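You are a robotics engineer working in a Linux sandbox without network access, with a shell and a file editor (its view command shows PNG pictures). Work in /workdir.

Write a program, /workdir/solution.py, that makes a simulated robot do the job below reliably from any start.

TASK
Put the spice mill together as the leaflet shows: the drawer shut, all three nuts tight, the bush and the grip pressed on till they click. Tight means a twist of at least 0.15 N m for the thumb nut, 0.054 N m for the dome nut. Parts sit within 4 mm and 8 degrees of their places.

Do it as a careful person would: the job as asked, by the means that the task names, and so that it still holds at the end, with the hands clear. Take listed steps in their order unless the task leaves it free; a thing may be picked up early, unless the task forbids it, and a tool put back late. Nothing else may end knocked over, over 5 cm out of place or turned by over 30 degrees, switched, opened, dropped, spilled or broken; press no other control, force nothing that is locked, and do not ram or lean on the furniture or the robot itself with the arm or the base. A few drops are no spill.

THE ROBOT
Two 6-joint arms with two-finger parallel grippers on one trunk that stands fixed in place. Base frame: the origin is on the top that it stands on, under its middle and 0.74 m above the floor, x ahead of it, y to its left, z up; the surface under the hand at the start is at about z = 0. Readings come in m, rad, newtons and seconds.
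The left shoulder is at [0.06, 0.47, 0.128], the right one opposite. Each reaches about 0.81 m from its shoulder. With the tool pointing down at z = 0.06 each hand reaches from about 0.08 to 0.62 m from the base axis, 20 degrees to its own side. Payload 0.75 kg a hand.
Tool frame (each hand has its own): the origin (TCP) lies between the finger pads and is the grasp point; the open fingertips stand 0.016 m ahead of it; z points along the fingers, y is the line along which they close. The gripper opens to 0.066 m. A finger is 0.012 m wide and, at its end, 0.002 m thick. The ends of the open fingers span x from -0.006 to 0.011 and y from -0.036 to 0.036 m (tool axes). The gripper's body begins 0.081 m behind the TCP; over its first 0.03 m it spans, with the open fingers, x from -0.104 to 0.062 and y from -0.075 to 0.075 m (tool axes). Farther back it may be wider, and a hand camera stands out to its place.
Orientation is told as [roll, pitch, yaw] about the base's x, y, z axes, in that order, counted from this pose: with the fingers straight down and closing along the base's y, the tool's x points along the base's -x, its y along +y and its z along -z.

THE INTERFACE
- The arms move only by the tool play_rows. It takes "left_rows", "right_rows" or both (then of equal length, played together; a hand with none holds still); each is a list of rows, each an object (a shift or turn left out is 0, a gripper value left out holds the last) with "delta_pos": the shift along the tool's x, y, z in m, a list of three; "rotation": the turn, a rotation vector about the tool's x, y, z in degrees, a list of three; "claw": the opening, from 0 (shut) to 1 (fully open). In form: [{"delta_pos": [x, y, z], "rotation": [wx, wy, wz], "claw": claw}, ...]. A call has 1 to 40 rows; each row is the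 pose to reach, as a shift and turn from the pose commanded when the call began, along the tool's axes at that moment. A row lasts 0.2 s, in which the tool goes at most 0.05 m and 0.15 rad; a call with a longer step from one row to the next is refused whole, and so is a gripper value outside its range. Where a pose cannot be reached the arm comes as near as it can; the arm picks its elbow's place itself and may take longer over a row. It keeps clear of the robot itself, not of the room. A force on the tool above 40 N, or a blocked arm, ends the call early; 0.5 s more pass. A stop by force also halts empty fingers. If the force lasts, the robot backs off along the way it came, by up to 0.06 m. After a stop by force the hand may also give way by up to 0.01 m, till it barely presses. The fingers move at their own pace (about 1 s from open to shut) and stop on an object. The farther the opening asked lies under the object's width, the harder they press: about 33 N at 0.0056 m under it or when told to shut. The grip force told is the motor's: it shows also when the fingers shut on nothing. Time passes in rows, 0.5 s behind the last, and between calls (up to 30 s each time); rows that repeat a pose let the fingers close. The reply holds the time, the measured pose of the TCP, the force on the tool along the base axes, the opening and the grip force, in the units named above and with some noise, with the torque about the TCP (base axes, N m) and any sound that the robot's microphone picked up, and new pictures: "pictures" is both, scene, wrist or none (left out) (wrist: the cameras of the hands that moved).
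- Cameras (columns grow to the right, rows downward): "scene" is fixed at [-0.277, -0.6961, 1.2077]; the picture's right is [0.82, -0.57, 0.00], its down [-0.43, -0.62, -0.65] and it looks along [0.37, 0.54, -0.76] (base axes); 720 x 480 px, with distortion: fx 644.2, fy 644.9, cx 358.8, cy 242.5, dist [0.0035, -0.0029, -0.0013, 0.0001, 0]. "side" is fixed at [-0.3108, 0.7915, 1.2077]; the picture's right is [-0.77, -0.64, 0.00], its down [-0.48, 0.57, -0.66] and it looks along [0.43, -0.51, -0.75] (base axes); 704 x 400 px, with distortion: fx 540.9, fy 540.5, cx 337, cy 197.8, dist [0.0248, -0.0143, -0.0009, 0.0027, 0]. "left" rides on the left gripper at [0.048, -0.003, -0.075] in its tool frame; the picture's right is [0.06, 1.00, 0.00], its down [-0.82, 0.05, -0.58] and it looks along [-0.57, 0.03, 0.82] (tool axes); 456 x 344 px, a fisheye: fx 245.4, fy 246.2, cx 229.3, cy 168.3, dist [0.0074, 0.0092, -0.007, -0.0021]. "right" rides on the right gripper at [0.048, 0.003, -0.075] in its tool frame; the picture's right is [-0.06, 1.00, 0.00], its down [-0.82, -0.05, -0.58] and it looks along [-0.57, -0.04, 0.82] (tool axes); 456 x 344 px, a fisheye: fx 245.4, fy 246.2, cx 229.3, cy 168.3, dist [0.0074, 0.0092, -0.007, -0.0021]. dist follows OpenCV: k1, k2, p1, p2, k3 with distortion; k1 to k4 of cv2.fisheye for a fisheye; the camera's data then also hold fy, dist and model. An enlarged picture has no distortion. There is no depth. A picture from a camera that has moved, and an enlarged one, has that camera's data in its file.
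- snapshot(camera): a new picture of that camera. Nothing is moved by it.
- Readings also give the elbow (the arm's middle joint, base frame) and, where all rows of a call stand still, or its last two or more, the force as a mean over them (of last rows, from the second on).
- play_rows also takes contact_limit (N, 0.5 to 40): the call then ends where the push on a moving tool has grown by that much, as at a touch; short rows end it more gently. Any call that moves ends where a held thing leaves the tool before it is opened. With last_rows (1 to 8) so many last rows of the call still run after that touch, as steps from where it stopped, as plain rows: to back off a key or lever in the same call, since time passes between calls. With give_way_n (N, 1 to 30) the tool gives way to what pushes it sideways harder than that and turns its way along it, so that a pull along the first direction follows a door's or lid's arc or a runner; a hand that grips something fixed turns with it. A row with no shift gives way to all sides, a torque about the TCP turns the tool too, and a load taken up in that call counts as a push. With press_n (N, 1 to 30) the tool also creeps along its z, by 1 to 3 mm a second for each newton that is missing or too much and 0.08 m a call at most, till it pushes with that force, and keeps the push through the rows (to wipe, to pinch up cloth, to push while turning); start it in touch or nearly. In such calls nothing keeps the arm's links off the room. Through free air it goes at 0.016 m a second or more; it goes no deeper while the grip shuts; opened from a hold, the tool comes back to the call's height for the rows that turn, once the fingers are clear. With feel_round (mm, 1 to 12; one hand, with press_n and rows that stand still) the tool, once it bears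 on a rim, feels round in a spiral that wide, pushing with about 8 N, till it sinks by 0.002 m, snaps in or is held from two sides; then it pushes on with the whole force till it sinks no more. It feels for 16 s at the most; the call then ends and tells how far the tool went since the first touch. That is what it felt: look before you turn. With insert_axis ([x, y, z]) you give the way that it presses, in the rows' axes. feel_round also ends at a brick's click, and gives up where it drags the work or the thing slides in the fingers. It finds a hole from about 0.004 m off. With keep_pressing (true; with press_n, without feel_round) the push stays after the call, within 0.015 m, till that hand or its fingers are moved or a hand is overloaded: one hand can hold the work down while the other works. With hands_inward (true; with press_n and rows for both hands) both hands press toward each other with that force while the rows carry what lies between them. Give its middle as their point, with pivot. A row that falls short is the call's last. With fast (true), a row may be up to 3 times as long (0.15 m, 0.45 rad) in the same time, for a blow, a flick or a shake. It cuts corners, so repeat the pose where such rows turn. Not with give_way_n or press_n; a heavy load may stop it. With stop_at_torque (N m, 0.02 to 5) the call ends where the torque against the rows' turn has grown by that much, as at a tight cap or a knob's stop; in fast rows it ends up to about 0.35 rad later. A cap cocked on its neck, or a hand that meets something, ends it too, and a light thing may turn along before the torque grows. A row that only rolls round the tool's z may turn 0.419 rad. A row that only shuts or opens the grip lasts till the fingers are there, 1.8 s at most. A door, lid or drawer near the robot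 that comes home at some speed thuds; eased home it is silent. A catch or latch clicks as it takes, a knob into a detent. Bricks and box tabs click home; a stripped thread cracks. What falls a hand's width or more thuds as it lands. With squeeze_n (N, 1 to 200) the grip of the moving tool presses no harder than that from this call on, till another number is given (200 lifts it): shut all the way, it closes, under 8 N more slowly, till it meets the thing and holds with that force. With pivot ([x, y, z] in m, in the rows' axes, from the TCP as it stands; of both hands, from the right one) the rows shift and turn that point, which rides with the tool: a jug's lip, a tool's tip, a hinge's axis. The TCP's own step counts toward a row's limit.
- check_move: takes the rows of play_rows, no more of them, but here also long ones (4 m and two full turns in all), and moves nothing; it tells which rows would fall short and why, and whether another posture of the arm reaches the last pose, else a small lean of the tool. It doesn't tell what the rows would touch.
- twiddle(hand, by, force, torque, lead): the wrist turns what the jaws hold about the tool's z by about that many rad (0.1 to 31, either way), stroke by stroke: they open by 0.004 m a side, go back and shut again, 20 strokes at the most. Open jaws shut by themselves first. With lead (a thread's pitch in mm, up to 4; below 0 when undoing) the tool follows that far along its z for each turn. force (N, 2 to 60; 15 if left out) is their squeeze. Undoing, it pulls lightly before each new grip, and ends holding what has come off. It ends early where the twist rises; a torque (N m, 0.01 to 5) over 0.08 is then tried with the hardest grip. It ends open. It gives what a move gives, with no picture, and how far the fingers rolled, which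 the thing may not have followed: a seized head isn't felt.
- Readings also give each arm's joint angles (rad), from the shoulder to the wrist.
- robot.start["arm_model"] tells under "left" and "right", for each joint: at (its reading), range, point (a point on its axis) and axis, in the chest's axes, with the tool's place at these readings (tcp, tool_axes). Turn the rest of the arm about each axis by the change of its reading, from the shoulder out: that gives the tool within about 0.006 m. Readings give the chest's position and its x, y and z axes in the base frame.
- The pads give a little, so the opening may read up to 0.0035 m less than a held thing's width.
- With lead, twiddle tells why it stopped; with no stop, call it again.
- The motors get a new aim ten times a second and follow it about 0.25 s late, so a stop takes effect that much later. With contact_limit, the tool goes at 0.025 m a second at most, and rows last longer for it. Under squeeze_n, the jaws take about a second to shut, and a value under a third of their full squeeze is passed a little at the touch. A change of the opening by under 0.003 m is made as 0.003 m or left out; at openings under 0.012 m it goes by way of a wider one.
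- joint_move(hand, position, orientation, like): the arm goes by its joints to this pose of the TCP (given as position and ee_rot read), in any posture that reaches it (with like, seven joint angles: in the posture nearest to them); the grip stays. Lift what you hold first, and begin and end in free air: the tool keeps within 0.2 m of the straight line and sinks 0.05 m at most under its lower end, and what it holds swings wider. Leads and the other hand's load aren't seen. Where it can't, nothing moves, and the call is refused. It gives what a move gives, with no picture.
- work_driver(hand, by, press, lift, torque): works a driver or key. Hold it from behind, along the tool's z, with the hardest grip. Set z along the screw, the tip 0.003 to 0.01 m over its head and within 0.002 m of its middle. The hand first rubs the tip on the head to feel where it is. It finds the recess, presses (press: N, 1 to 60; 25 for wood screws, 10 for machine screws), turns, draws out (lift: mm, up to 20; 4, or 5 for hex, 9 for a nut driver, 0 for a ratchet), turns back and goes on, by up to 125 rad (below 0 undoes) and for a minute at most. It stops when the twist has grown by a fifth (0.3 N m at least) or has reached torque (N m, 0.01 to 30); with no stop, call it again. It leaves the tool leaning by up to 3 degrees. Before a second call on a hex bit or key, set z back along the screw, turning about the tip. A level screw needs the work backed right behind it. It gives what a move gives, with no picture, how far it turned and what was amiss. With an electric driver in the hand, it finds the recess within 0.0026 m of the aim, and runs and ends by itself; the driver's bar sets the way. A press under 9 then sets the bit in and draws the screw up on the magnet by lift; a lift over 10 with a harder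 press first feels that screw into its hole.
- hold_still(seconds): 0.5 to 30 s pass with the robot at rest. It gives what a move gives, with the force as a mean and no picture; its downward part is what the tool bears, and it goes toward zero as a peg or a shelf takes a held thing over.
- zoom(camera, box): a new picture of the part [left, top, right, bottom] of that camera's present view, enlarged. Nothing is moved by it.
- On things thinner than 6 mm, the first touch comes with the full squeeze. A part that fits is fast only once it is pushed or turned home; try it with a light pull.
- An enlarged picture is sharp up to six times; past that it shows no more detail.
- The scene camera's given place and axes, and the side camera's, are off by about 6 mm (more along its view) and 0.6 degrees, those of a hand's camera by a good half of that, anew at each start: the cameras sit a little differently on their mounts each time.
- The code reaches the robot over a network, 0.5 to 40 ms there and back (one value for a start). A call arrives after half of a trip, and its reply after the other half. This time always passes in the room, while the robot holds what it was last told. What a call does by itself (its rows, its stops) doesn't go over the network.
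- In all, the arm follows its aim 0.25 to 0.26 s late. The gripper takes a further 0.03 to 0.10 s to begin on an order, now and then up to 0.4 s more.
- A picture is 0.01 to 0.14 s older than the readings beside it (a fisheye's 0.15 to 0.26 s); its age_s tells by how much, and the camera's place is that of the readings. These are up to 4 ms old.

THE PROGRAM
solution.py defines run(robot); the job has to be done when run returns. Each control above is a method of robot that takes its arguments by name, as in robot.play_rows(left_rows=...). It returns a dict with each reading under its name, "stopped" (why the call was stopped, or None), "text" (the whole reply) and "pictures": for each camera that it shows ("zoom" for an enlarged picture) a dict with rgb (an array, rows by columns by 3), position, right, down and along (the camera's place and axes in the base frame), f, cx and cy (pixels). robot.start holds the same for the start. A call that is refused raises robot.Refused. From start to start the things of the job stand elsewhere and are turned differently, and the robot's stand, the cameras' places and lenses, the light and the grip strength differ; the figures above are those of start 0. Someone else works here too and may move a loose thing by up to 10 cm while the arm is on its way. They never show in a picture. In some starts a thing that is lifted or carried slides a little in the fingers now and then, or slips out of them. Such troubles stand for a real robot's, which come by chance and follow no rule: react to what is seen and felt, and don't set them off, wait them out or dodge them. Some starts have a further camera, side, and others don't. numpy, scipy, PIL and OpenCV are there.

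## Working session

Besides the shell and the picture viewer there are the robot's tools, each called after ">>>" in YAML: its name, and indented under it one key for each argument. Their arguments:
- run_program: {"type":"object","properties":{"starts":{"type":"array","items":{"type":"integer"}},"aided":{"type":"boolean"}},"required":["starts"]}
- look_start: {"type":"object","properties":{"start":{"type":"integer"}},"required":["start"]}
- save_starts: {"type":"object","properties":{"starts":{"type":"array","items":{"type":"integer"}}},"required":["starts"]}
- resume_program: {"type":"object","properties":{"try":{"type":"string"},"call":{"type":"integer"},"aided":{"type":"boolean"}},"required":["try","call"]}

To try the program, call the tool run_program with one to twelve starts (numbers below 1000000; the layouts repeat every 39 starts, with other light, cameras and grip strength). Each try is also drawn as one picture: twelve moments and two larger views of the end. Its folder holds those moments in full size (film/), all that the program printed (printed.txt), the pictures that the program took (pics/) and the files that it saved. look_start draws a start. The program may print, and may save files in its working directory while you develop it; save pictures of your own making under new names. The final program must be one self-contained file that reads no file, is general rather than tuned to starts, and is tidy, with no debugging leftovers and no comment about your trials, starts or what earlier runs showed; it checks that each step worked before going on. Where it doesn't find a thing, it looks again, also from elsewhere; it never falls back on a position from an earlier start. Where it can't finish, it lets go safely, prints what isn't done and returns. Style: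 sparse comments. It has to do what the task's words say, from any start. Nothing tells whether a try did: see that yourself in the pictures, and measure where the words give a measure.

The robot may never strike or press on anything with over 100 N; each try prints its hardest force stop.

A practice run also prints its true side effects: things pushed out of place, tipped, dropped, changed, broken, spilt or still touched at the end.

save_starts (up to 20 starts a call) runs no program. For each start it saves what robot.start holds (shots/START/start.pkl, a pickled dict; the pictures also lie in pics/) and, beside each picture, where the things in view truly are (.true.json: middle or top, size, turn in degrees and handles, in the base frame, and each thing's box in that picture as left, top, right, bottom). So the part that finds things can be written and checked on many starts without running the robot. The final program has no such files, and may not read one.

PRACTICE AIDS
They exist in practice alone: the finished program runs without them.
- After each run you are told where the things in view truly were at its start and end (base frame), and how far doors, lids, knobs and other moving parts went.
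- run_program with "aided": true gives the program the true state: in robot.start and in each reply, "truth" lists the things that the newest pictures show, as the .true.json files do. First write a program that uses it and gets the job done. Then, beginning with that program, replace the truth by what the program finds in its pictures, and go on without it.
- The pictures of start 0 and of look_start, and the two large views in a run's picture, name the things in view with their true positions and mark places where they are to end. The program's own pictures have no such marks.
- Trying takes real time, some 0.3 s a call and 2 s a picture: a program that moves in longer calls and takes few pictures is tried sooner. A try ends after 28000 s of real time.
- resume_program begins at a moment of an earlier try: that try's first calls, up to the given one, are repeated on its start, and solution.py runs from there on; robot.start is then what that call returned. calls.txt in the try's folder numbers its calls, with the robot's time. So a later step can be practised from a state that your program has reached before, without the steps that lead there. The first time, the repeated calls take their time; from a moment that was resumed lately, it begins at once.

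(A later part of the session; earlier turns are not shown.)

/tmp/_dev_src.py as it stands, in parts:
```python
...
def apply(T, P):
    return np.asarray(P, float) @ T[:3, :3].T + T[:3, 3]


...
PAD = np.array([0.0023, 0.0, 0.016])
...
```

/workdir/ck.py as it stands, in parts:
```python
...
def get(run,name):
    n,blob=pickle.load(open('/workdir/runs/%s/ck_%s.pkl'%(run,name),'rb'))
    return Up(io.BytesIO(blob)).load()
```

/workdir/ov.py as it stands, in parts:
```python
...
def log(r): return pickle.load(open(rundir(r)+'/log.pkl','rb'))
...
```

```bash
cd /workdir && cat src/room.py | cut -c1-180; sed -n 1,45p exp/log.py | cut -c1-170; awk '$1>=880 && $1<=896' runs/038_start67/trace.txt | cut -c1-150
```

```text
# ---------------------------------------------------------------- clearance

def finger_points():
    rows = []
    for z in (16, 10, 3, -5, -14, -23, -32, -42, -54, -67, -80):
        t = min(1.2, (16 - z) / 56)
        half, inner, outer = 5.5 + 15 * t, 0.6 + 4 * t, min(2 + 20 * t, 23)
        rows += [(2.3 * max(0, 1 - t) + x, y, z) for x in np.linspace(-half, half, 3 if t < 0.5 else 5) for y in (inner, outer)]
    return np.array(rows + [(x, y, z) for x, z in CARRIER[:6] for y in (5.5, 11, 16.5, 22)]) * MM


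FINGER = finger_points()
PALM = np.array([(x, y, -96, 16) for x in (-9, 9) for y in range(-60, 61, 20)]
                + [(50, 0, -84, 15), (32, 0, -96, 10), (-86, 0, -116, 35), (-45, 0, -130, 20)]
                + [(0, 0, z, 40) for z in (-135, -170, -200)]) * MM


def hand_balls(opening):
    """The hand as rows of x, y, z and radius in the tool's frame."""
    F = as_balls(FINGER + [0, opening / 2, 0])
    return np.vstack([F, F * [1, -1, 1, 1], PALM])


class Block:
    """An obstacle: a box, or a cylinder along its z where no y is given (mm)."""

    def __init__(self, x, y, z, at=(0, 0), T=np.eye(4)):
        self.round = y is None
        x, y = ((-x, x), (-x, x)) if self.round else (x, y)
        spans = np.array([x, y, z], float) * MM
        self.half = (spans[:, 1] - spans[:, 0]) / 2
        self.T = T @ pose(None, spans.mean(1) + np.r_[at, 0] * MM)

    def placed(self, T):
        other = Block.__new__(Block)
        other.round, other.half, other.T = self.round, self.half, T @ self.T
        return other

    def distance(self, P):
        L = np.abs((P - self.T[:3, 3]) @ self.T[:3, :3])
        d = np.c_[np.hypot(L[:, 0], L[:, 1]), L[:, 2]] - self.half[1:] if self.round else L - self.half
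        return np.linalg.norm(np.maximum(d, 0), axis=1) + np.minimum(d.max(1), 0)

    def hides(self, eye, P, margin):
        """Which of the points lie behind the block, seen from the eye."""
        near, far = 0, 1
        for R in (self.T[:3, :3] @ rz(a * DEG) for a in ((0, 30, 60) if self.round else (0,))):
            t = (np.multiply.outer([[-1], [1]], self.half + margin) - (eye - self.T[:3, 3]) @ R) / ((P - eye) @ R + 1e-12)
            near, far = np.maximum(near, t.min(0).max(1)), np.minimum(far, t.max(0).min(1))
        return near < far

    def points(self):
        x, y, z = (np.linspace(-h, h, math.ceil(h / 0.008) + 1) for h in self.half)
        a = np.arange(12) * math.pi / 6
        flat = np.c_[np.cos(a), np.sin(a)] * x[-1] if self.round else itertools.product(x, y)
        return apply(self.T, [(*p, h) for p in flat for h in z])


def as_balls(P):
    return np.c_[P, np.zeros(len(P))]


def clearance(balls, blocks, enough=0.04):
    """The least gap between balls and blocks, as far as it is under enough."""
    P, r = balls[:, :3], balls[:, 3]
    apart = np.linalg.norm(P - np.array([b.T[:3, 3] for b in blocks])[:, None], axis=2) - r
    apart -= np.linalg.norm([b.half for b in blocks], axis=1)[:, None]
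    least = enough
    for i in np.flatnonzero(apart.min(1) < enough):
        near = apart[i] < least
        if near.any():
            least = min(least, (blocks[i].distance(P[near]) - r[near]).min())
    return least


def bar(a, b, radius):
    axis = unit(b - a)
    turn = rz(bearing(axis)) @ ry(math.acos(np.clip(axis[2], -1, 1)))
    return Block(radius, None, (-radius / 2, norm(b - a) / MM + radius / 2), T=pose(turn, a))


def arm_balls(arm, q, hand):
    T, elbow, wrist, _ = links(arm.side, q)
    T, (elbow, wrist) = arm.base @ T, apply(arm.base, [elbow, wrist])
    t = np.linspace(0, 1, 7)[:, None]
    return np.vstack([np.c_[apply(T, hand[:, :3]), hand[:, 3]], np.c_[elbow + (wrist - elbow) * t, np.full(7, 0.045)]])


def arm_blocks(arm):
    _, elbow, wrist, _ = links(arm.side, arm.q)
    shoulder, elbow, wrist = apply(arm.base, [SHOULDER[arm.side], elbow, wrist])
    reach = arm.opening * 500 + 24
    hand = [Block((-28, 28), (-reach, reach), (-81, -30)), Block((-16, 18), (12 - reach, reach - 12), (-30, 16)),
            Block((-117, 66), (-31, 31), (-148, -68)), Block((-26, 26), (-76, 76), (-112, -80)), Block(42, None, (-240, -110))]
    return [bar(shoulder, elbow, 70), bar(elbow, wrist, 48)] + [b.placed(arm.T) for b in hand]


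TABLE = Block((-2000, 2000), (-2000, 2000), (-500, 0))
FIXTURES = [Block(50, None, (0, 54)), Block((-36, 36), (-36, 36), (0, 68)), Block(36, None, (0, 700), T=pose(ry(-20 * DEG))),
            *(Block(r, None, z, 1000 * p[:2]) for p in SHOULDER.values() for r, z in ((108, (0, 22)), (62, (0, 170))))]
# The robot stops its hands short of its own body.
KEEP_OFF = [Block(50, None, (0, 700), T=pose(ry(-20 * DEG))),
            *(Block(*size, 1000 * p[:2]) for p in SHOULDER.values() for size in ((120, None, (0, 95)), ((-200, 0), (-68, 68), (0, 98))))]


def leeway(arm, q, hand, blocks, enough):
    """The least gap round the arm; the robot's own limits go by its readings."""
    as_read = np.c_[apply(fk(arm.side, q - arm.zero), hand[:, :3]), hand[:, 3]]
    return clearance(arm_balls(arm, q, hand), blocks, clearance(as_read, KEEP_OFF, enough))


def route(arm, goal, blocks, hand, margin):
    """Postures that take the arm to the goal, clear of the blocks, if any are found."""
    start = arm.q
    gap = lambda q: leeway(arm, q, hand, blocks, margin)
    ends = [(arm.at(q)[:3, 3], gap(q) - 0.002) for q in (start, goal)]
    length = lambda a, b: np.abs(a - b) @ [0.5, 0.5, 0.4, 0.15, 0.2, 0.1]

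    def free(a, b):
        for t in np.linspace(0, 1, math.ceil(length(a, b) / 0.02) + 2)[1:-1]:
            q = a + (b - a) * t
            p = arm.at(q)[:3, 3]
            if gap(q) < min(margin, *(least + 10 * margin * norm(p - end) for end, least in ends)):
                return False
        return True

    if free(start, goal):
        return [goal]
    chance = np.random.default_rng(0)
    raised = [arm.solve(shift(z=h) @ arm.at(q)) for q in (start, goal) for h in (0.03, 0.07, 0.13)]
    mixed = [start + (goal - start) * chance.random() + chance.normal(0, [0.2, 0.35, 0.3, 0.15, 0.3, 0.15]) for _ in range(150)]
    vias = [q for q in raised + mixed if q is not None and np.all(q > LOW) and np.all(q < HIGH) and gap(q) >= margin]
    vias.sort(key=lambda q: length(start, q) + length(q, goal))
    outs, ins = [], []
    for via in vias:
        out, back = free(start, via), free(via, goal)
        if out and back:
            return [via, goal]
        pairs = [(via, b) for b in ins[:8]] if out else [(a, via) for a in outs[:8]] if back else []
        for a, b in pairs:
            if free(a, b):
                return [a, b, goal]
        (outs if out else ins if back else []).append(via)
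    return None


import pickle, time, sys, types, traceback, base64, zlib, io
LOG, FITS, NOTE = [], {}, ['']
class Proxy:
    def __init__(self, robot, n=0):
        self.r, self.n, self.start, self.Refused, self.truth, self.t = robot, n, robot.start, robot.Refused, None, robot.start['t']
    def __getattr__(self, name):
        def call(**k):
            out = getattr(self.r, name)(**k)
            self.n += 1
            self.t = out.get('t', self.t)
            if out.get('truth'): self.truth = out['truth']
            for p in (out.get('pictures') or {}).values():
                p['n'], p['truth'] = self.n, out.get('truth')
            if out.get('stopped'): say('STOP', name, out['stopped'])
            for line in out['text'].split('\n'):
                if 'sound' in line or 'heard' in line: say('   ', line)
            LOG.append(dict(tag='call', n=self.n, name=name, text=out['text'], args={a: b for a, b in k.items() if 'rows' not in a}))
            return out
        return call
ROBOT = [None]
def say(*a):
    with np.printoptions(precision=2, suppress=True, linewidth=200):
        line = '%d ' % ROBOT[0].n + ' '.join(('%.2f' % x if isinstance(x, float) else str(x)) for x in a)
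    with open('trace.txt', 'a') as f: f.write(line + '\n')
def six(d): return np.r_[d[:3] / MM, d[3:] / DEG]
def hook(cls, name):
    def deco(f):
        old = getattr(cls, name)
        setattr(cls, name, lambda *a, **k: f(old, *a, **k))
    return deco
@hook(Arm, 'send')
def _(old, self, aims, *a, **k):
    before = self.read.copy()
    ok = old(self, aims, *a, **k)
    LOG.append(dict(tag='move', n=ROBOT[0].n, side=self.side, before=before, read=self.read.copy(), sent=self.sent.copy(), t=ROBOT[0].t, f=self.force, tq=self.torque, ope
                    stopped=self.stopped, zero=self.zero.copy(), T=self.T, held=self.held and (self.held.kind.name, self.T @ inv(self.grasp))))
    return ok
@hook(Arm, 'settle')
def _(old, self, T, point=PAD, *a, **k):
    n, e0 = ROBOT[0].n, self.error(T, point)[0] / MM
    ok = old(self, T, point, *a, **k)
    say('  settle', ok, ROBOT[0].n - n, e0, '->', six(np.r_[self.error(T, point)]))
    return ok
880   feed 4 left -2.08 [  0.4    0.34 -17.08  -0.03  -0.14  -0.04] F [ 3.6 -3.8  0.9]
881   feed 1 left -0.06 [ 0.31  0.06 -0.06 -0.06 -0.25 -0.09] F [ 2.4 -1.9  0.4]
886   TRUE mill crank [ 35. -18. 180.] -28.00 8 [0.161, 0.2] 
886        mine [ 34.64 -18.43 183.11]
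886 == 15 dome_nut t 1156.70
886   plan dome nut 0.6s left final 4.26 [ 28.96 117.32] [0. 0.] lean [5, 5]
889   sight dome nut 0.28 0.38 [-1.17 -0.81 -0.01] 0.01
892   settle True 1 [-0.66 -1.41 -2.04] -> [ 1.06 -0.1  -0.95 -0.15 -0.12  0.6 ]
```

```bash
cd /workdir && export OMP_NUM_THREADS=1 && cat > t81.py <<'EOF'
from ov import *
import io
def job_of(run,i):
    class Up(pickle.Unpickler):
        def persistent_load(self,pid): return PID(pid)
    return None
for run,a,b in (('038_start67',906,912),('038_start71',281,292)):
    for e in log(run):
        if e['tag']=='move' and a<=e['n']<=b:
            T=e['T']; print(run[-2:],e['n'],e['side'],'tip',apply(T,PAD)*1000,'z',T[:3,2],'F',e['f'],'open %.0f'%(e['opening']*1000 if 'opening' in e else e.get('open',0)*1000),'q',e['read'],(e['stopped'] or '')[:20])
EOF
python3 t81.py; cat ck.py | head -20
```

```text
67 906 left tip [ 24.77 119.18   2.45] z [ 0.03 -0.06 -1.  ] F [-3.2  7.  -2.1] open 34 q [ 0.65  0.29  1.93  0.09  0.89 -0.46] 
67 907 left tip [ 26.47 118.52   1.88] z [ 0.04 -0.07 -1.  ] F [-5.3  8.5 -3.2] open 34 q [ 0.65  0.29  1.93  0.1   0.88 -0.46] 
67 908 left tip [ 26.62 115.27   1.77] z [ 0.04 -0.08 -1.  ] F [-1.7  4.4 -0.2] open 20 q [ 0.65  0.29  1.93  0.1   0.87 -0.43] 
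67 910 left tip [ 20.6  122.64  28.67] z [ 0.01 -0.03 -1.  ] F [-0.2 -0.9 -1.7] open 20 q [ 0.66  0.24  1.89  0.08  1.01 -0.35] stopped in row 4 (le
67 911 left tip [ 16.87 -15.51 224.22] z [ 0.07 -0.07 -1.  ] F [-3.6  4.7 -2.9] open 20 q [0.9  0.4  0.96 0.05 1.71 0.1 ] 
71 281 left tip [-67.68  -0.54  20.18] z [ 0.32  0.01 -0.95] F [-0.5  3.2 -1.5] open 17 q [ 1.29  0.62  1.35 -0.41  1.14  1.38] 
71 282 left tip [-67.56  -1.1   20.28] z [ 0.32  0.01 -0.95] F [ 0.1  0.5 -0.7] open 28 q [ 1.29  0.62  1.35 -0.41  1.14  1.38] 
71 283 left tip [-67.52  -1.81  90.43] z [ 0.32  0.01 -0.95] F [ 0.6 -0.7 -1.9] open 28 q [ 1.29  0.54  1.23 -0.38  1.32  1.31] 
71 286 left tip [-67.95  -1.86  91.26] z [ 0.32  0.01 -0.95] F [ 0.6 -1.8 -1.8] open 66 q [ 1.29  0.54  1.23 -0.38  1.32  1.31] 
71 290 left tip [-14.99  65.06 103.47] z [-0.03 -0.07 -1.  ] F [ 0.1 -1.  -0.2] open 27 q [0.98 0.45 1.31 0.01 1.37 1.21] stopped in row 8 (le
71 292 left tip [-20.21  57.67 110.28] z [-0.24 -0.32 -0.92] F [ 1.4 -3.8 -1.8] open 25 q [0.85 0.42 1.4  0.37 1.29 1.09] stopped in row 6 (le
"""from ck import * ; job = get('018_start2','left_nut')"""
from dev import *
import types, io
g=load('src/geo.py','src/vis.py','src/arm.py','src/room.py','src/parts.py','src/scene.py','src/find.py','src/job.py','src/steps.py')
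globals().update({k:v for k,v in g.items() if k!='__name__'})
m=types.ModuleType('sol'); m.__dict__.update(g); sys.modules['sol']=m
np.set_printoptions(linewidth=200,suppress=True,precision=2)
class Up(pickle.Unpickler):
    def persistent_load(self,i): return [None,*KINDS,*FRAME_BLOCKS,*FIXTURES][i]
def get(run,name):
    n,blob=pickle.load(open('/workdir/runs/%s/ck_%s.pkl'%(run,name),'rb'))
    return Up(io.BytesIO(blob)).load()
```

```bash
cd /workdir && ls && wc -l src/*.py && cat final.sh mk.sh sm.sh
```

```text
__pycache__
build.sh
ck.py
cr.py
data.py
dev.py
exp
final.sh
mk.sh
mk2.sh
mont.py
mv.py
old
ov.py
pics
plot.py
runs
shots
sm.sh
solution.py
src
start0
t10.py
t11.py
t12.py
t16.py
t17.py
t18.py
t19.py
t20.py
t21.py
t22.py
t23.py
t24.py
t25.py
t26.py
t27.py
t28.py
t29.py
t30.py
t31.py
t32.py
t33.py
t34.py
t35.py
t36.py
t40.py
t41.py
t42.py
t43.py
t44.py
t45.py
t46.py
t47.py
t48.py
t50.py
t51.py
t52.py
t53.py
t54.py
t55.py
t56.py
t60.py
t61.py
t62.py
t63.py
t64.py
t65.py
t66.py
t67.py
t68.py
t69.py
t70.py
t71.py
t72.py
t73.py
t74.py
t75.py
t76.py
t77.py
t78.py
t79.py
t80.py
t81.py
t9.py
v
   307 src/arm.py
   331 src/find.py
   112 src/geo.py
   396 src/job.py
    15 src/main.py
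   155 src/parts.py
   146 src/room.py
   210 src/scene.py
   429 src/steps.py
   261 src/vis.py
  2362 total
#!/bin/bash
cd /workdir
cat src/geo.py src/vis.py src/arm.py src/room.py src/parts.py src/scene.py src/find.py src/job.py src/steps.py src/main.py | grep -v -E '^\s*say\(' > solution.py
python3 -m py_compile solution.py; grep -n -E 'say\(|traceback|six\(' solution.py; wc solution.py
#!/bin/bash
# mk.sh [last step] [run dir] [step to resume]
cd /workdir
if [ -n "$2" ]; then R="('/workdir/runs/$2/ck_$3.pkl', '${4:-$3}')"; python3 -c "import pickle;print('call',pickle.load(open('/workdir/runs/$2/ck_$3.pkl','rb'))[0])"; else R=None; fi
printf "\nRESUME = $R\nLAST = '$1'\n" > /tmp/cfg.py
./build.sh src/geo.py src/vis.py src/arm.py src/room.py src/parts.py src/scene.py src/find.py src/job.py src/steps.py exp/log.py exp/mills.py exp/truth.py /tmp/cfg.py exp/dev.py
#!/bin/bash
for d in runs/$1_start*; do
echo "$d: $(grep -E 'caught|tight after' $d/trace.txt | awk '{ if ($2=="caught") printf "c%s ", $3; else printf "T%s | ", $4}') snaps $(grep -c 'heard.*snap' $d/trace.txt) pops $(grep -c 'heard.*pop' $d/trace.txt) $(tail -1 $d/trace.txt | cut -c1-60)"
grep -E "TROUBLE|FAILED|MISPLACED|fallen|STOP|heard" $d/trace.txt | grep -v -E "torque grew|heard: (snap|pop)$" | cut -c1-170 | sed 's/^/      /'
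done
```

```bash
cd /workdir && cat src/job.py
```

```text
# ---------------------------------------------------------------- handling

RISE = 0.055
Way = collections.namedtuple('Way', 'cost arm grasp start goal')
LANE = Block((-180, -60), (-35, 35), (0, 60))
SEARCH = [0.001 * math.sqrt(k) * rz(2.4 * k)[:, 0] for k in range(6)]


def strain(q):
    return (0.6 * abs(q[3]) + 3 * max(0, abs(q[5]) - 2.2) + 8 * max(0, 0.7 + BEND - q[2])
            + 5 * max(0, 0.6 - q[4]) + 8 * max(0, q[4] - 2.05))


class Seat:
    """Where a part goes: its equivalent poses, the way out of them, and how far out (mm) it is free of the mill."""

    def __init__(self, poses, free, out=EZ):
        self.poses, self.free, self.out = poses, free * MM, out

    def stations(self, T):
        """The seat, the tightest place on the way out, and a place to look from."""
        at = lambda d: shift(*self.out * d) @ T
        return [T, at(self.free / 2 if self.out is EZ else self.free), shift(z=0.025) @ at(self.free + 0.003)]


class Hands(Finder):
    spare = 0.012

    def spread(self, grasp):
        return min(OPEN, grasp.width + self.spare)

    def cost(self, arm, poses, opening, blocks, close=()):
        """How awkward it is to pass through these tool poses; the close blocks may be all but touched."""
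        qs = [arm.solve(T) for T in poses]
        if any(q is None or q[2] < BEND + 0.3 for q in qs):
            return math.inf
        hand, gap = hand_balls(opening), 0.008
        for q in qs:
            gap = leeway(arm, q, hand, blocks, gap)
            if gap < 0.002 or clearance(arm_balls(arm, q, hand), [TABLE, *close], 0.001) < 0.0004:
                return math.inf
        failures = sum(norm((S - poses[0])[:3, 3]) < 0.012 and norm(S[:3, :3] - poses[0][:3, :3]) < 0.3 for S in self.shunned)
        return max(map(strain, qs)) + (0.008 - gap) / 0.002 + 2 * failures

    def ways_in(self, kind, T):
        back = shift(z=-0.022) if kind is HOPPER else np.eye(4)
        return [T, T @ back, shift(z=RISE / 2) @ T @ back, shift(z=RISE) @ T @ back]

    def pick_cost(self, arm, part, T, grasp, blocks):
        """The best of the part's equivalent poses to take it in by this grasp."""
        kind, G, best = part.kind, grasp.T, (math.inf, None)
        by_wall = grasp.width < 0.006
        own = [] if by_wall else [b.placed(T) for b in kind.blocks]
        if kind.round and not kind.stands(T):
            level = T @ pose(rz(math.atan2(T[2, 1], T[2, 0])))
            starts = [(abs(a) / 10, level @ t @ pose(rz(a * DEG))) for t in turns(2) for a in (0, -15, 15)]
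        else:
            starts = [(0, T @ t) for t in turns(24 if kind.round else 2 if kind is BRIDGE else 1)]
        for extra, S in starts:
            if (S @ G)[2, 2] < -0.4 and extra < best[0]:
                best = min(best, (extra + self.cost(arm, self.ways_in(kind, S @ G), self.spread(grasp), blocks, own), S), key=first)
        return best

    def seat_cost(self, arm, part, seat, G, skip):
        stack = [p for p in self.parts if p.fitted]
        blocks = [b for b in self.obstacles([part, *stack, *skip]) if b not in FRAME_BLOCKS]
        if any(clearance(as_balls(apply(S, part.kind.points)), blocks) < 0.004 for S in seat.stations(seat.poses[0])):
            return math.inf, None
        blocks, close = blocks + POST_BLOCKS, BODY_BLOCKS + [b for p in stack for b in p.blocks()]
        costs = [(self.cost(arm, [S @ G for S in seat.stations(T)], part.kind.width + 0.008, blocks, close), T) for T in seat.poses]
        return min(costs, key=first)

    def endings(self, part, seat, skip=()):
        """The ways to put the part in its seat; with no seat, all ways to carry it."""
        if seat is None:
            return [Way(grasp.cost, arm, grasp, None, None) for arm in self.arms for grasp in part.kind.holds]
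        ways = [Way(grasp.cost + cost, arm, grasp, None, goal) for arm in self.arms for grasp in part.kind.grasps
                for cost, goal in [self.seat_cost(arm, part, seat, grasp.T, skip)]]
        return sorted((w for w in ways if w.cost < math.inf), key=first)

    def ways(self, part, T, endings, skip=()):
        """Those of the endings that can begin with taking the part at T, the best first."""
        blocks = self.obstacles([part, *skip])
        ways = [w._replace(cost=w.cost + cost, start=start) for w in endings for cost, start in [self.pick_cost(w.arm, part, T, w.grasp, blocks)]]
        return sorted((w for w in ways if w.cost < math.inf), key=first)

    def spots(self, part, rest, arms, keep_free):
        """Poses for the part to rest so on free table, the handiest first."""
        kind = part.kind
        P = self.cells[HANDY & self.clean]
        blocks = self.obstacles([part]) + keep_free + ([] if kind is DRAWER else [LANE])
        room = np.min([b.distance(P + [0, 0, z]) for b in blocks for z in (0, 0.07)], 0) - kind.radius
        reach = [np.linalg.norm(P[:, :2] - apply(arm.base, SHOULDER[arm.side])[:2], axis=1) for arm in arms]
        cost = np.max(np.abs(np.array(reach) - 0.35), 0)**2 * 10 + 8 * np.maximum(0, 0.06 - room) + 0.3 * np.linalg.norm(P - part.middle, axis=1)
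        yaws = np.arange(1 if kind.stands(rest) else 8) * math.pi / 4
        return (kind.on_table(rest, P[i], yaw) for i in np.argsort(cost) if room[i] > 0.015 for yaw in yaws)

    def relay(self, part, rest, endings, keep_free=()):
        """A way to lay the part down so that one of the endings can begin."""
        carries = [w for w in self.endings(part, None) if abs(tilt(w.grasp.T) + tilt(rest) - 180) < 66]
        firsts, found = self.ways(part, part.T, carries), []
        blocks = self.obstacles([part])
        for giver, taker in itertools.product(self.arms, self.arms):
            gives, takes = [w for w in firsts if w.arm is giver][:4], [w for w in endings if w.arm is taker][:4]
            enough = len(found) + 4
            for spot in itertools.islice(self.spots(part, rest, (giver, taker), list(keep_free)), 200 if gives and takes else 0):
                later = self.ways(part, spot, takes)
                found += sorted((w._replace(cost=w.cost + cost + later[0].cost, goal=goal) for w in gives if later
                                 for cost, goal in [self.pick_cost(giver, part, spot, w.grasp, blocks)] if cost < math.inf), key=first)[:1]
                if len(found) >= enough:
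                    break
        return min(found, key=first, default=None)

    def plan(self, part, seat):
        """What to move next for the part to reach its seat, and how; in a tight place the fingers open less."""
        for self.spare in (0.012, 0.007):
            move = self.next_move(part, seat)
            if move:
                return move
        raise Trouble('no way to take the %s to its place' % part.kind.name)

    def next_move(self, part, seat):
        endings = self.endings(part, seat)
        ways = self.ways(part, part.T, endings)
        if ways and ways[0].cost < 6:
            return part, ways[0], True
        relay = self.relay(part, part.kind.rests[0], endings)
        if ways and (relay is None or relay.cost + 3 > ways[0].cost):
            return part, ways[0], True
        carry = self.endings(part, None)
        if relay is None and abs(tilt(part.T) - tilt(part.kind.rests[0])) > 30 and len(part.kind.rests) > 1:
            relay = self.relay(part, part.kind.rests[1], [w for w in carry if 120 < tilt(w.grasp.T) < 150])
        if relay:
            return part, relay, False
        spot = part.middle if endings else seat.stations(seat.poses[0])[1][:3, 3]
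        near = sorted((p for p in self.parts if p is not part and not p.fitted and p.kind.holds), key=lambda p: norm(p.middle - spot))[:5]
        choice = lambda skip: len(self.ways(part, part.T, carry, skip) if endings else self.endings(part, seat, skip))
        now = choice(())
        for skip in itertools.chain(*(itertools.combinations(near, n) for n in range(1, 6))):
            if choice(skip) > now:
                for other in skip:
                    way = self.relay(other, other.kind.rests[0], self.endings(other, None), [Block(60, None, (0, 50), spot[:2] / MM)])
                    if way:
                        return other, way, False
        return None

    def pinch(self, arm, part, grasp):
        """Comes down on the part and shuts the fingers; tells whether they hold it."""
        kind, T = part.kind, part.T @ grasp.T
        self.tried = T = shift(z=max(0, 0.0006 - apply(T, hand_balls(grasp.width)[:, :3])[:, 2].min())) @ T
        hop = -0.012 * T[:3, 2] if kind is HOPPER else HOP
        near = T @ shift(z=-0.022) if kind is HOPPER else shift(z=min(0.03, apply(part.T, kind.points)[:, 2].max() + 0.003)) @ T
        arm.claw(self.spread(grasp))
        if (arm.go(arm.line(near)) and arm.settle(near, PAD, np.array([1.5, 1.5, 3]), 1.5, hop)
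                and arm.nudge(arm.error(T, PAD)[0] * 0.9, speed=0.5) and arm.settle(T, PAD, 0.7, 0.8, hop)):
            arm.claw(0, squeeze_n=200)
        if arm.opening < 0.0008 or abs(arm.opening - grasp.width + 0.001) > 0.003:
            arm.claw(self.spread(grasp))
            arm.go(arm.line(near), speed=0.5)
            self.rise(arm, RISE)
            return False
        arm.held, arm.grasp, arm.planned, arm.carrying = part, inv(part.T) @ arm.T, grasp, arm.opening
        arm.grasp = arm.grasp @ shift(y=(inv(arm.grasp) @ grasp.T)[1, 3])
        return True

    def take(self, arm, part, grasp, start):
        """Lifts the part, provided that it still lies as it did."""
        kind, above = part.kind, self.ways_in(part.kind, start @ grasp.T)[-1]
        self.park(self.other(arm))
        part.T = start
        self.travel(arm, arm.solve(above), claw=OPEN if self.cost(arm, [above], OPEN, self.obstacles()) < math.inf else self.spread(grasp))
        if not self.sight(arm, part):
            self.shunned.append(start @ grasp.T)
            self.lose(part, part.middle)
            return False
        part.T = part.T @ min(turns(360 if kind.round else 2 if kind is BRIDGE else 1), key=lambda t: -np.trace(inv(start) @ part.T @ t))
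        if norm((part.middle - apply(start, kind.middle)) / [7, 7, 2.5]) > MM or norm(offset(start, part.T)[3:]) > 10 * DEG:
            return False
        if not self.pinch(arm, part, grasp):
            raise Trouble('the fingers missed the %s' % kind.name)
        self.rise(arm, RISE)
        return True

    def lose(self, part, near):
        self.parts, self.lost_near = [p for p in self.parts if p is not part], near
        self.strayed.add(part.kind)

    def check_hold(self, arm):
        """Measures how the part sits in the fingers."""
        part, kind = arm.held, arm.held.kind
        view, others = arm.zoom(apply(self.place(part), kind.points), 0.008), self.bodies(arm, arm.T[:3, 3], part)
        before, axes, pads = inv(arm.grasp @ arm.mount), inv(arm.grasp)[:3, :3], inv(arm.mount) @ shift(*PAD - 0.004 * EZ)

        def best(poses, mm, deg):
            if len(poses) > 5:
                poses = sorted(poses, key=lambda T: -coarse(view, kind.shape, T, others, 3)[1])[:3]
            return max((fit(view, kind.shape, T, others, mm, deg, axes)[::2] for T in poses), key=lambda f: f[1])

        def slid(T, xs, zs, rolls, pitches):
            moves = itertools.product(xs, [0], zs, rolls, pitches, [0])
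            return [moved(pads, np.array(d) * np.repeat([MM, DEG], 3)) @ inv(pads) @ T for d in moves]

        if kind is HOPPER:
            mm, deg = (2, 2, 2), (6, 6, 6)
            T, score = best(slid(before, [0], [0], (-8, -4, 0, 4, 8), (-8, -4, 0, 4, 8)), mm, deg)
        else:
            mm, deg = (1.5, 0.5, 1.5), (1, 4, 1)
            T, score = best([before @ pose(rz(a * DEG)) for a in ((0, -3, 3, -7, 7) if kind is CRANK else (0,))], (1, 0.5, 0.4), (1, 3, 1))
        U, other = best(slid(T, (-3, 0, 3), (0, 2, 4, 7), [0], range(-18, 19, 6)), mm, deg)
        say('  hold?', score, other, six(offset(pads, U @ inv(T) @ pads)))
        if other > 1.12 * score + 0.01:
            T, score = U, other
        if score < 0.2:
            view = arm.zoom([apply(arm.T, PAD)], 1.5 * kind.radius)
            U, other = best(slid(before, (-4, 0, 4), (0, 4, 8), [0], range(-90, 91, 5)), mm, deg)
            say('  hold??', score, other, six(offset(pads, U @ inv(before) @ pads)))
            if other > 1.3 * score + 0.02:
                T, score = U, other
        if score > 0.14:
            arm.grasp = inv(arm.mount @ T @ pose(rz(-offset(before, T)[5] * kind.round)))
        elif self.failures < 3:
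            raise Trouble('the %s does not show where it should be held' % kind.name)
        return score

    def hover(self, arm, seat, goal):
        """Takes the held part to where the camera sees past it to its seat."""
        T, blocks = seat.stations(goal)[-1] @ arm.grasp, self.blocks(arm)
        ahead = unit((T @ arm.mount)[:3, 2] * [1, 1, 0]) * (seat.out is EZ)
        mouth = goal[:3, 3] + seat.out * seat.free + [0.007 * rz(a)[:, 0] - z * EZ for a in range(6) for z in (0, 0.015)]
        bodies, places = [arm.hand(), (arm.held.kind.shape, inv(arm.grasp @ arm.mount))], []
        for on, aside in itertools.product((0.02, 0.01, 0), (0, 0.025, -0.025)):
            U = shift(*ahead * on + np.cross(EZ, ahead) * aside) @ T
            X = apply(inv(U @ arm.mount), mouth)
            hidden = np.mean(first_hit(bodies, 0 * X, X) < 1)
            if arm.solve(U) is not None:
                places.append((hidden + 4 * abs(aside) - 4 * on + 2 * (self.cost(arm, [U], arm.opening, blocks) == math.inf), arm.solve(U)))
        self.tried = goal @ arm.grasp
        self.travel(arm, min(places, key=first, default=(0, None))[1])
        self.check_hold(arm)
        slid = norm(offset(arm.planned.T, arm.grasp) / np.repeat([MM, DEG], 3)) > 4
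        if slid and self.failures < 4 and self.seat_cost(arm, arm.held, Seat([goal], seat.free / MM, seat.out), arm.grasp, ())[0] == math.inf:
            raise Trouble('the %s has slid in the fingers' % arm.held.kind.name)

    def depth(self, arm, goal, out):
        return (self.place(arm.held)[:3, 3] - goal[:3, 3]) @ out

    def feed(self, arm, goal, out, end=0.0, push=4.0, step=0.008):
        """Moves the held part along its way until it is at the end or pushes with so many newtons; tells how far it is short."""
        now, ahead, idle = self.depth(arm, goal, out), 0.0, arm.force @ out
        while now > end + 0.0005 and ahead < 0.002 * push + 0.004:
            size = min(now - end + 0.001, step, 0.003 if ahead > 0.002 else step)
            aside = goal[:3, 3] + out * now - self.place(arm.held)[:3, 3]
            if not arm.nudge(aside * max(0, 0.6 - 0.0006 / norm(aside)) - out * size, speed=0.25):
                break
            before, now = now, self.depth(arm, goal, out)
            slow = before - now < 0.6 * size
            ahead = size - (before - now) + ahead * slow
            if slow and arm.force @ out - idle > push:
                break
        return now - end

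    def rub(self, arm, radius, yaw):
        """Circles and rocks the held part on what it rests on, so that it finds its way in."""
        t = np.linspace(0, 1, 37)[1:]
        moves = [(radius * MM * math.sin(math.pi * u)**0.5 * rz(10 * math.pi * u)[:, 0], yaw * DEG * math.sin(2 * math.pi * u) * EZ) for u in t[:-1]]
        arm.sway([*moves, (np.zeros(3), np.zeros(3))], inv(arm.grasp)[:3, 3])

    def enter(self, arm, mouth, depth, mm=0.4, deg=1.0, yaw=0):
        """Gets the held part so deep (mm) past the pose where it first can touch."""
        for k, aside in enumerate(SEARCH):
            T = shift(*aside) @ mouth
            if k:
                arm.nudge(0.014 * EZ, speed=0.4)
                self.check_hold(arm)
            if not self.poise(arm, shift(z=0.003) @ T, mm, deg):
                break
            for again in (True, False):
                if self.feed(arm, T, EZ, -depth * MM) < min(0.002, depth * MM / 2):
                    return
                if again:
                    self.rub(arm, 2.5, yaw * min(k + 1, 3))
        raise Trouble('the %s does not go in' % arm.held.kind.name)

    def home(self, arm, goal, beyond, slack=3.5):
        """Lowers the held part into its seat, at most so far (mm) beyond it or short of it."""
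        for _ in range(3):
            if self.feed(arm, goal, EZ, -beyond * MM) < (beyond + slack) * MM:
                return
            self.rub(arm, 1.5, 0)
        raise Trouble('the %s does not go home' % arm.held.kind.name)

    def sight_fitted(self, arm, part, play):
        """Corrects a fitted part's place, which is known to within play (mm) sideways."""
        view = arm.zoom([part.middle], 0.025 + play * MM)
        seen = fit(view, part.kind.shape, inv(arm.camera) @ part.T, self.bodies(arm, part.middle, part), (play, play, 1), (1, 1, 1), np.eye(3), play)
        say('  top', seen[2], (apply(arm.camera @ seen[0], part.kind.middle) - part.middle) * 1000)
        part.T = shift(*(apply(arm.camera @ seen[0], part.kind.middle) - part.middle)[:2]) @ part.T

    def press(self, part, opening, play, most):
        """Presses the part down with the fingertips until something clicks, with so many newtons at most."""
        top = lambda: apply(part.T, (0, 0, part.kind.points[:, 2].max()))
        blocks, ways = self.obstacles([p for p in self.parts if p.fitted]), []
        close = [b for p in self.parts if p.fitted and p is not part for b in p.blocks()]
        for arm, swing, lean, roll in itertools.product(self.arms, (0, -30, 30, -60, 60), np.arange(0, 25, 3) * DEG, (0, math.pi)):
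            corner = PAD + [0.005 * math.cos(roll) * (lean > 0), 0, 0]
            T = pose(attitude(arm.heading(top()) + swing * DEG, lean, roll), top()) @ shift(*-corner)
            ways.append((self.cost(arm, [T, shift(z=0.05) @ T], opening, blocks, close) + lean * 10 + abs(swing) / 100, arm, T, corner))
        cost, arm, T, corner = min(ways, key=first)
        if cost == math.inf:
            raise Trouble('no way to press the %s' % part.kind.name)
        self.park(self.other(arm))
        self.travel(arm, arm.solve(shift(z=0.05) @ T), claw=0.03)
        self.sight_fitted(arm, part, play)
        T, snaps = shift(*top() - apply(T, corner)) @ T, self.heard('snap')
        arm.claw(opening)
        arm.go(arm.line(shift(z=0.003) @ T), speed=0.5)
        if arm.settle(shift(z=0.003) @ T, corner, np.array([0.8, 0.8, 1.5]), 0.8):
            arm.nudge(-0.006 * EZ, speed=0.25)
            for newtons in range(10, most + 1, 5):
                going = self.heard('snap') == snaps and arm.push(-newtons * EZ, corner)
                say('  press', newtons, arm.force, (apply(arm.T, corner) - top()) * 1000)
                if not going:
                    break
        arm.relax()
        self.rise(arm, 0.06)

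    def poise(self, arm, T, mm, deg, nose=(0, 0, 0)):
        """Brings the held part down to T; tells whether nothing was in the way."""
        return (arm.go(arm.line(shift(z=0.008) @ T @ arm.grasp), speed=0.5) and arm.go(arm.line(T @ arm.grasp), speed=0.3)
                and arm.settle(T @ arm.grasp, apply(inv(arm.grasp), nose), np.array([mm, mm, mm + 0.8]), deg))

    def lay(self, arm, goal, slack):
        """Lays the held part down, unless it is stopped more than slack (mm) over the table."""
        part = arm.held
        self.travel(arm, arm.solve(shift(z=RISE) @ goal @ arm.grasp))
        self.poise(arm, shift(z=0.004) @ goal, 2, 2)
        if self.feed(arm, goal, EZ, -0.001, 2) > slack * MM:
            self.clean &= np.linalg.norm(self.cells - goal[:3, 3], axis=1) > 0.12
            raise Trouble('something is in the way of the %s' % part.kind.name)
        self.release(arm)
        part.T = shift(*(part.T - goal)[:2, 3]) @ goal

    def put_down(self, arm, slack):
        part, blocks = arm.held, self.obstacles([arm.held])
        choices = (arm.planned._replace(T=arm.grasp), 5), (arm.planned, 5), (arm.planned, math.inf)
        for rest, (grasp, limit) in itertools.product(part.kind.rests, choices):
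            for spot in itertools.islice(self.spots(part, rest, [arm], []), 200):
                cost, goal = self.pick_cost(arm, part, spot, grasp, blocks)
                if cost < limit:
                    arm.grasp = grasp.T
                    return self.lay(arm, goal, slack)
        raise Trouble('no place to put the %s down' % part.kind.name)

    def free_hand(self, arm, slack):
        """Takes the hand off the mill, and lays down what it carries."""
        arm.relax()
        if not arm.carrying or arm.held.fitted:
            arm.claw(arm.opening + 0.01)
            if arm.held and not arm.held.fitted:
                self.lose(arm.held, arm.T[:3, 3])
            arm.held = None
        self.rise(arm, max(0.27 - arm.T[2, 3], 0.01) if norm(arm.T[:2, 3]) < 0.1 else max(0.08 - arm.T[2, 3], 0.01))
        if arm.held:
            self.put_down(arm, slack)

    def free_hands(self):
        for arm in self.arms:
            for slack in (12, 100, 100, 100):
                with contextlib.suppress(Trouble, arm.robot.Refused):
                    self.free_hand(arm, slack)
                if not arm.held:
                    break
            else:
                raise Unfinished('the %s cannot be laid down' % arm.held.kind.name)

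    def release(self, arm, leave=0.06):
        part = arm.held
        part.T = self.place(part)
        arm.relax()
        arm.claw(arm.planned.width + 0.008)
        arm.held = None
        if part.kind is HOPPER:
            arm.go(arm.line(arm.T @ shift(z=-0.022)), speed=0.5)
        self.rise(arm, leave)

    def rise(self, arm, height):
        """Goes straight up, drawing the hand in where the arm's reach ends."""
        inward = -rz(arm.heading(arm.T[:3, 3]))[:, 0]
        for back in np.arange(5) * 0.15:
            T = shift(*(EZ + back * inward) * height) @ arm.T
            q = arm.solve(T)
            if q is not None and q[2] > BEND + 0.2:
                break
        arm.go(arm.line(T), speed=0.6, rest=1)
```

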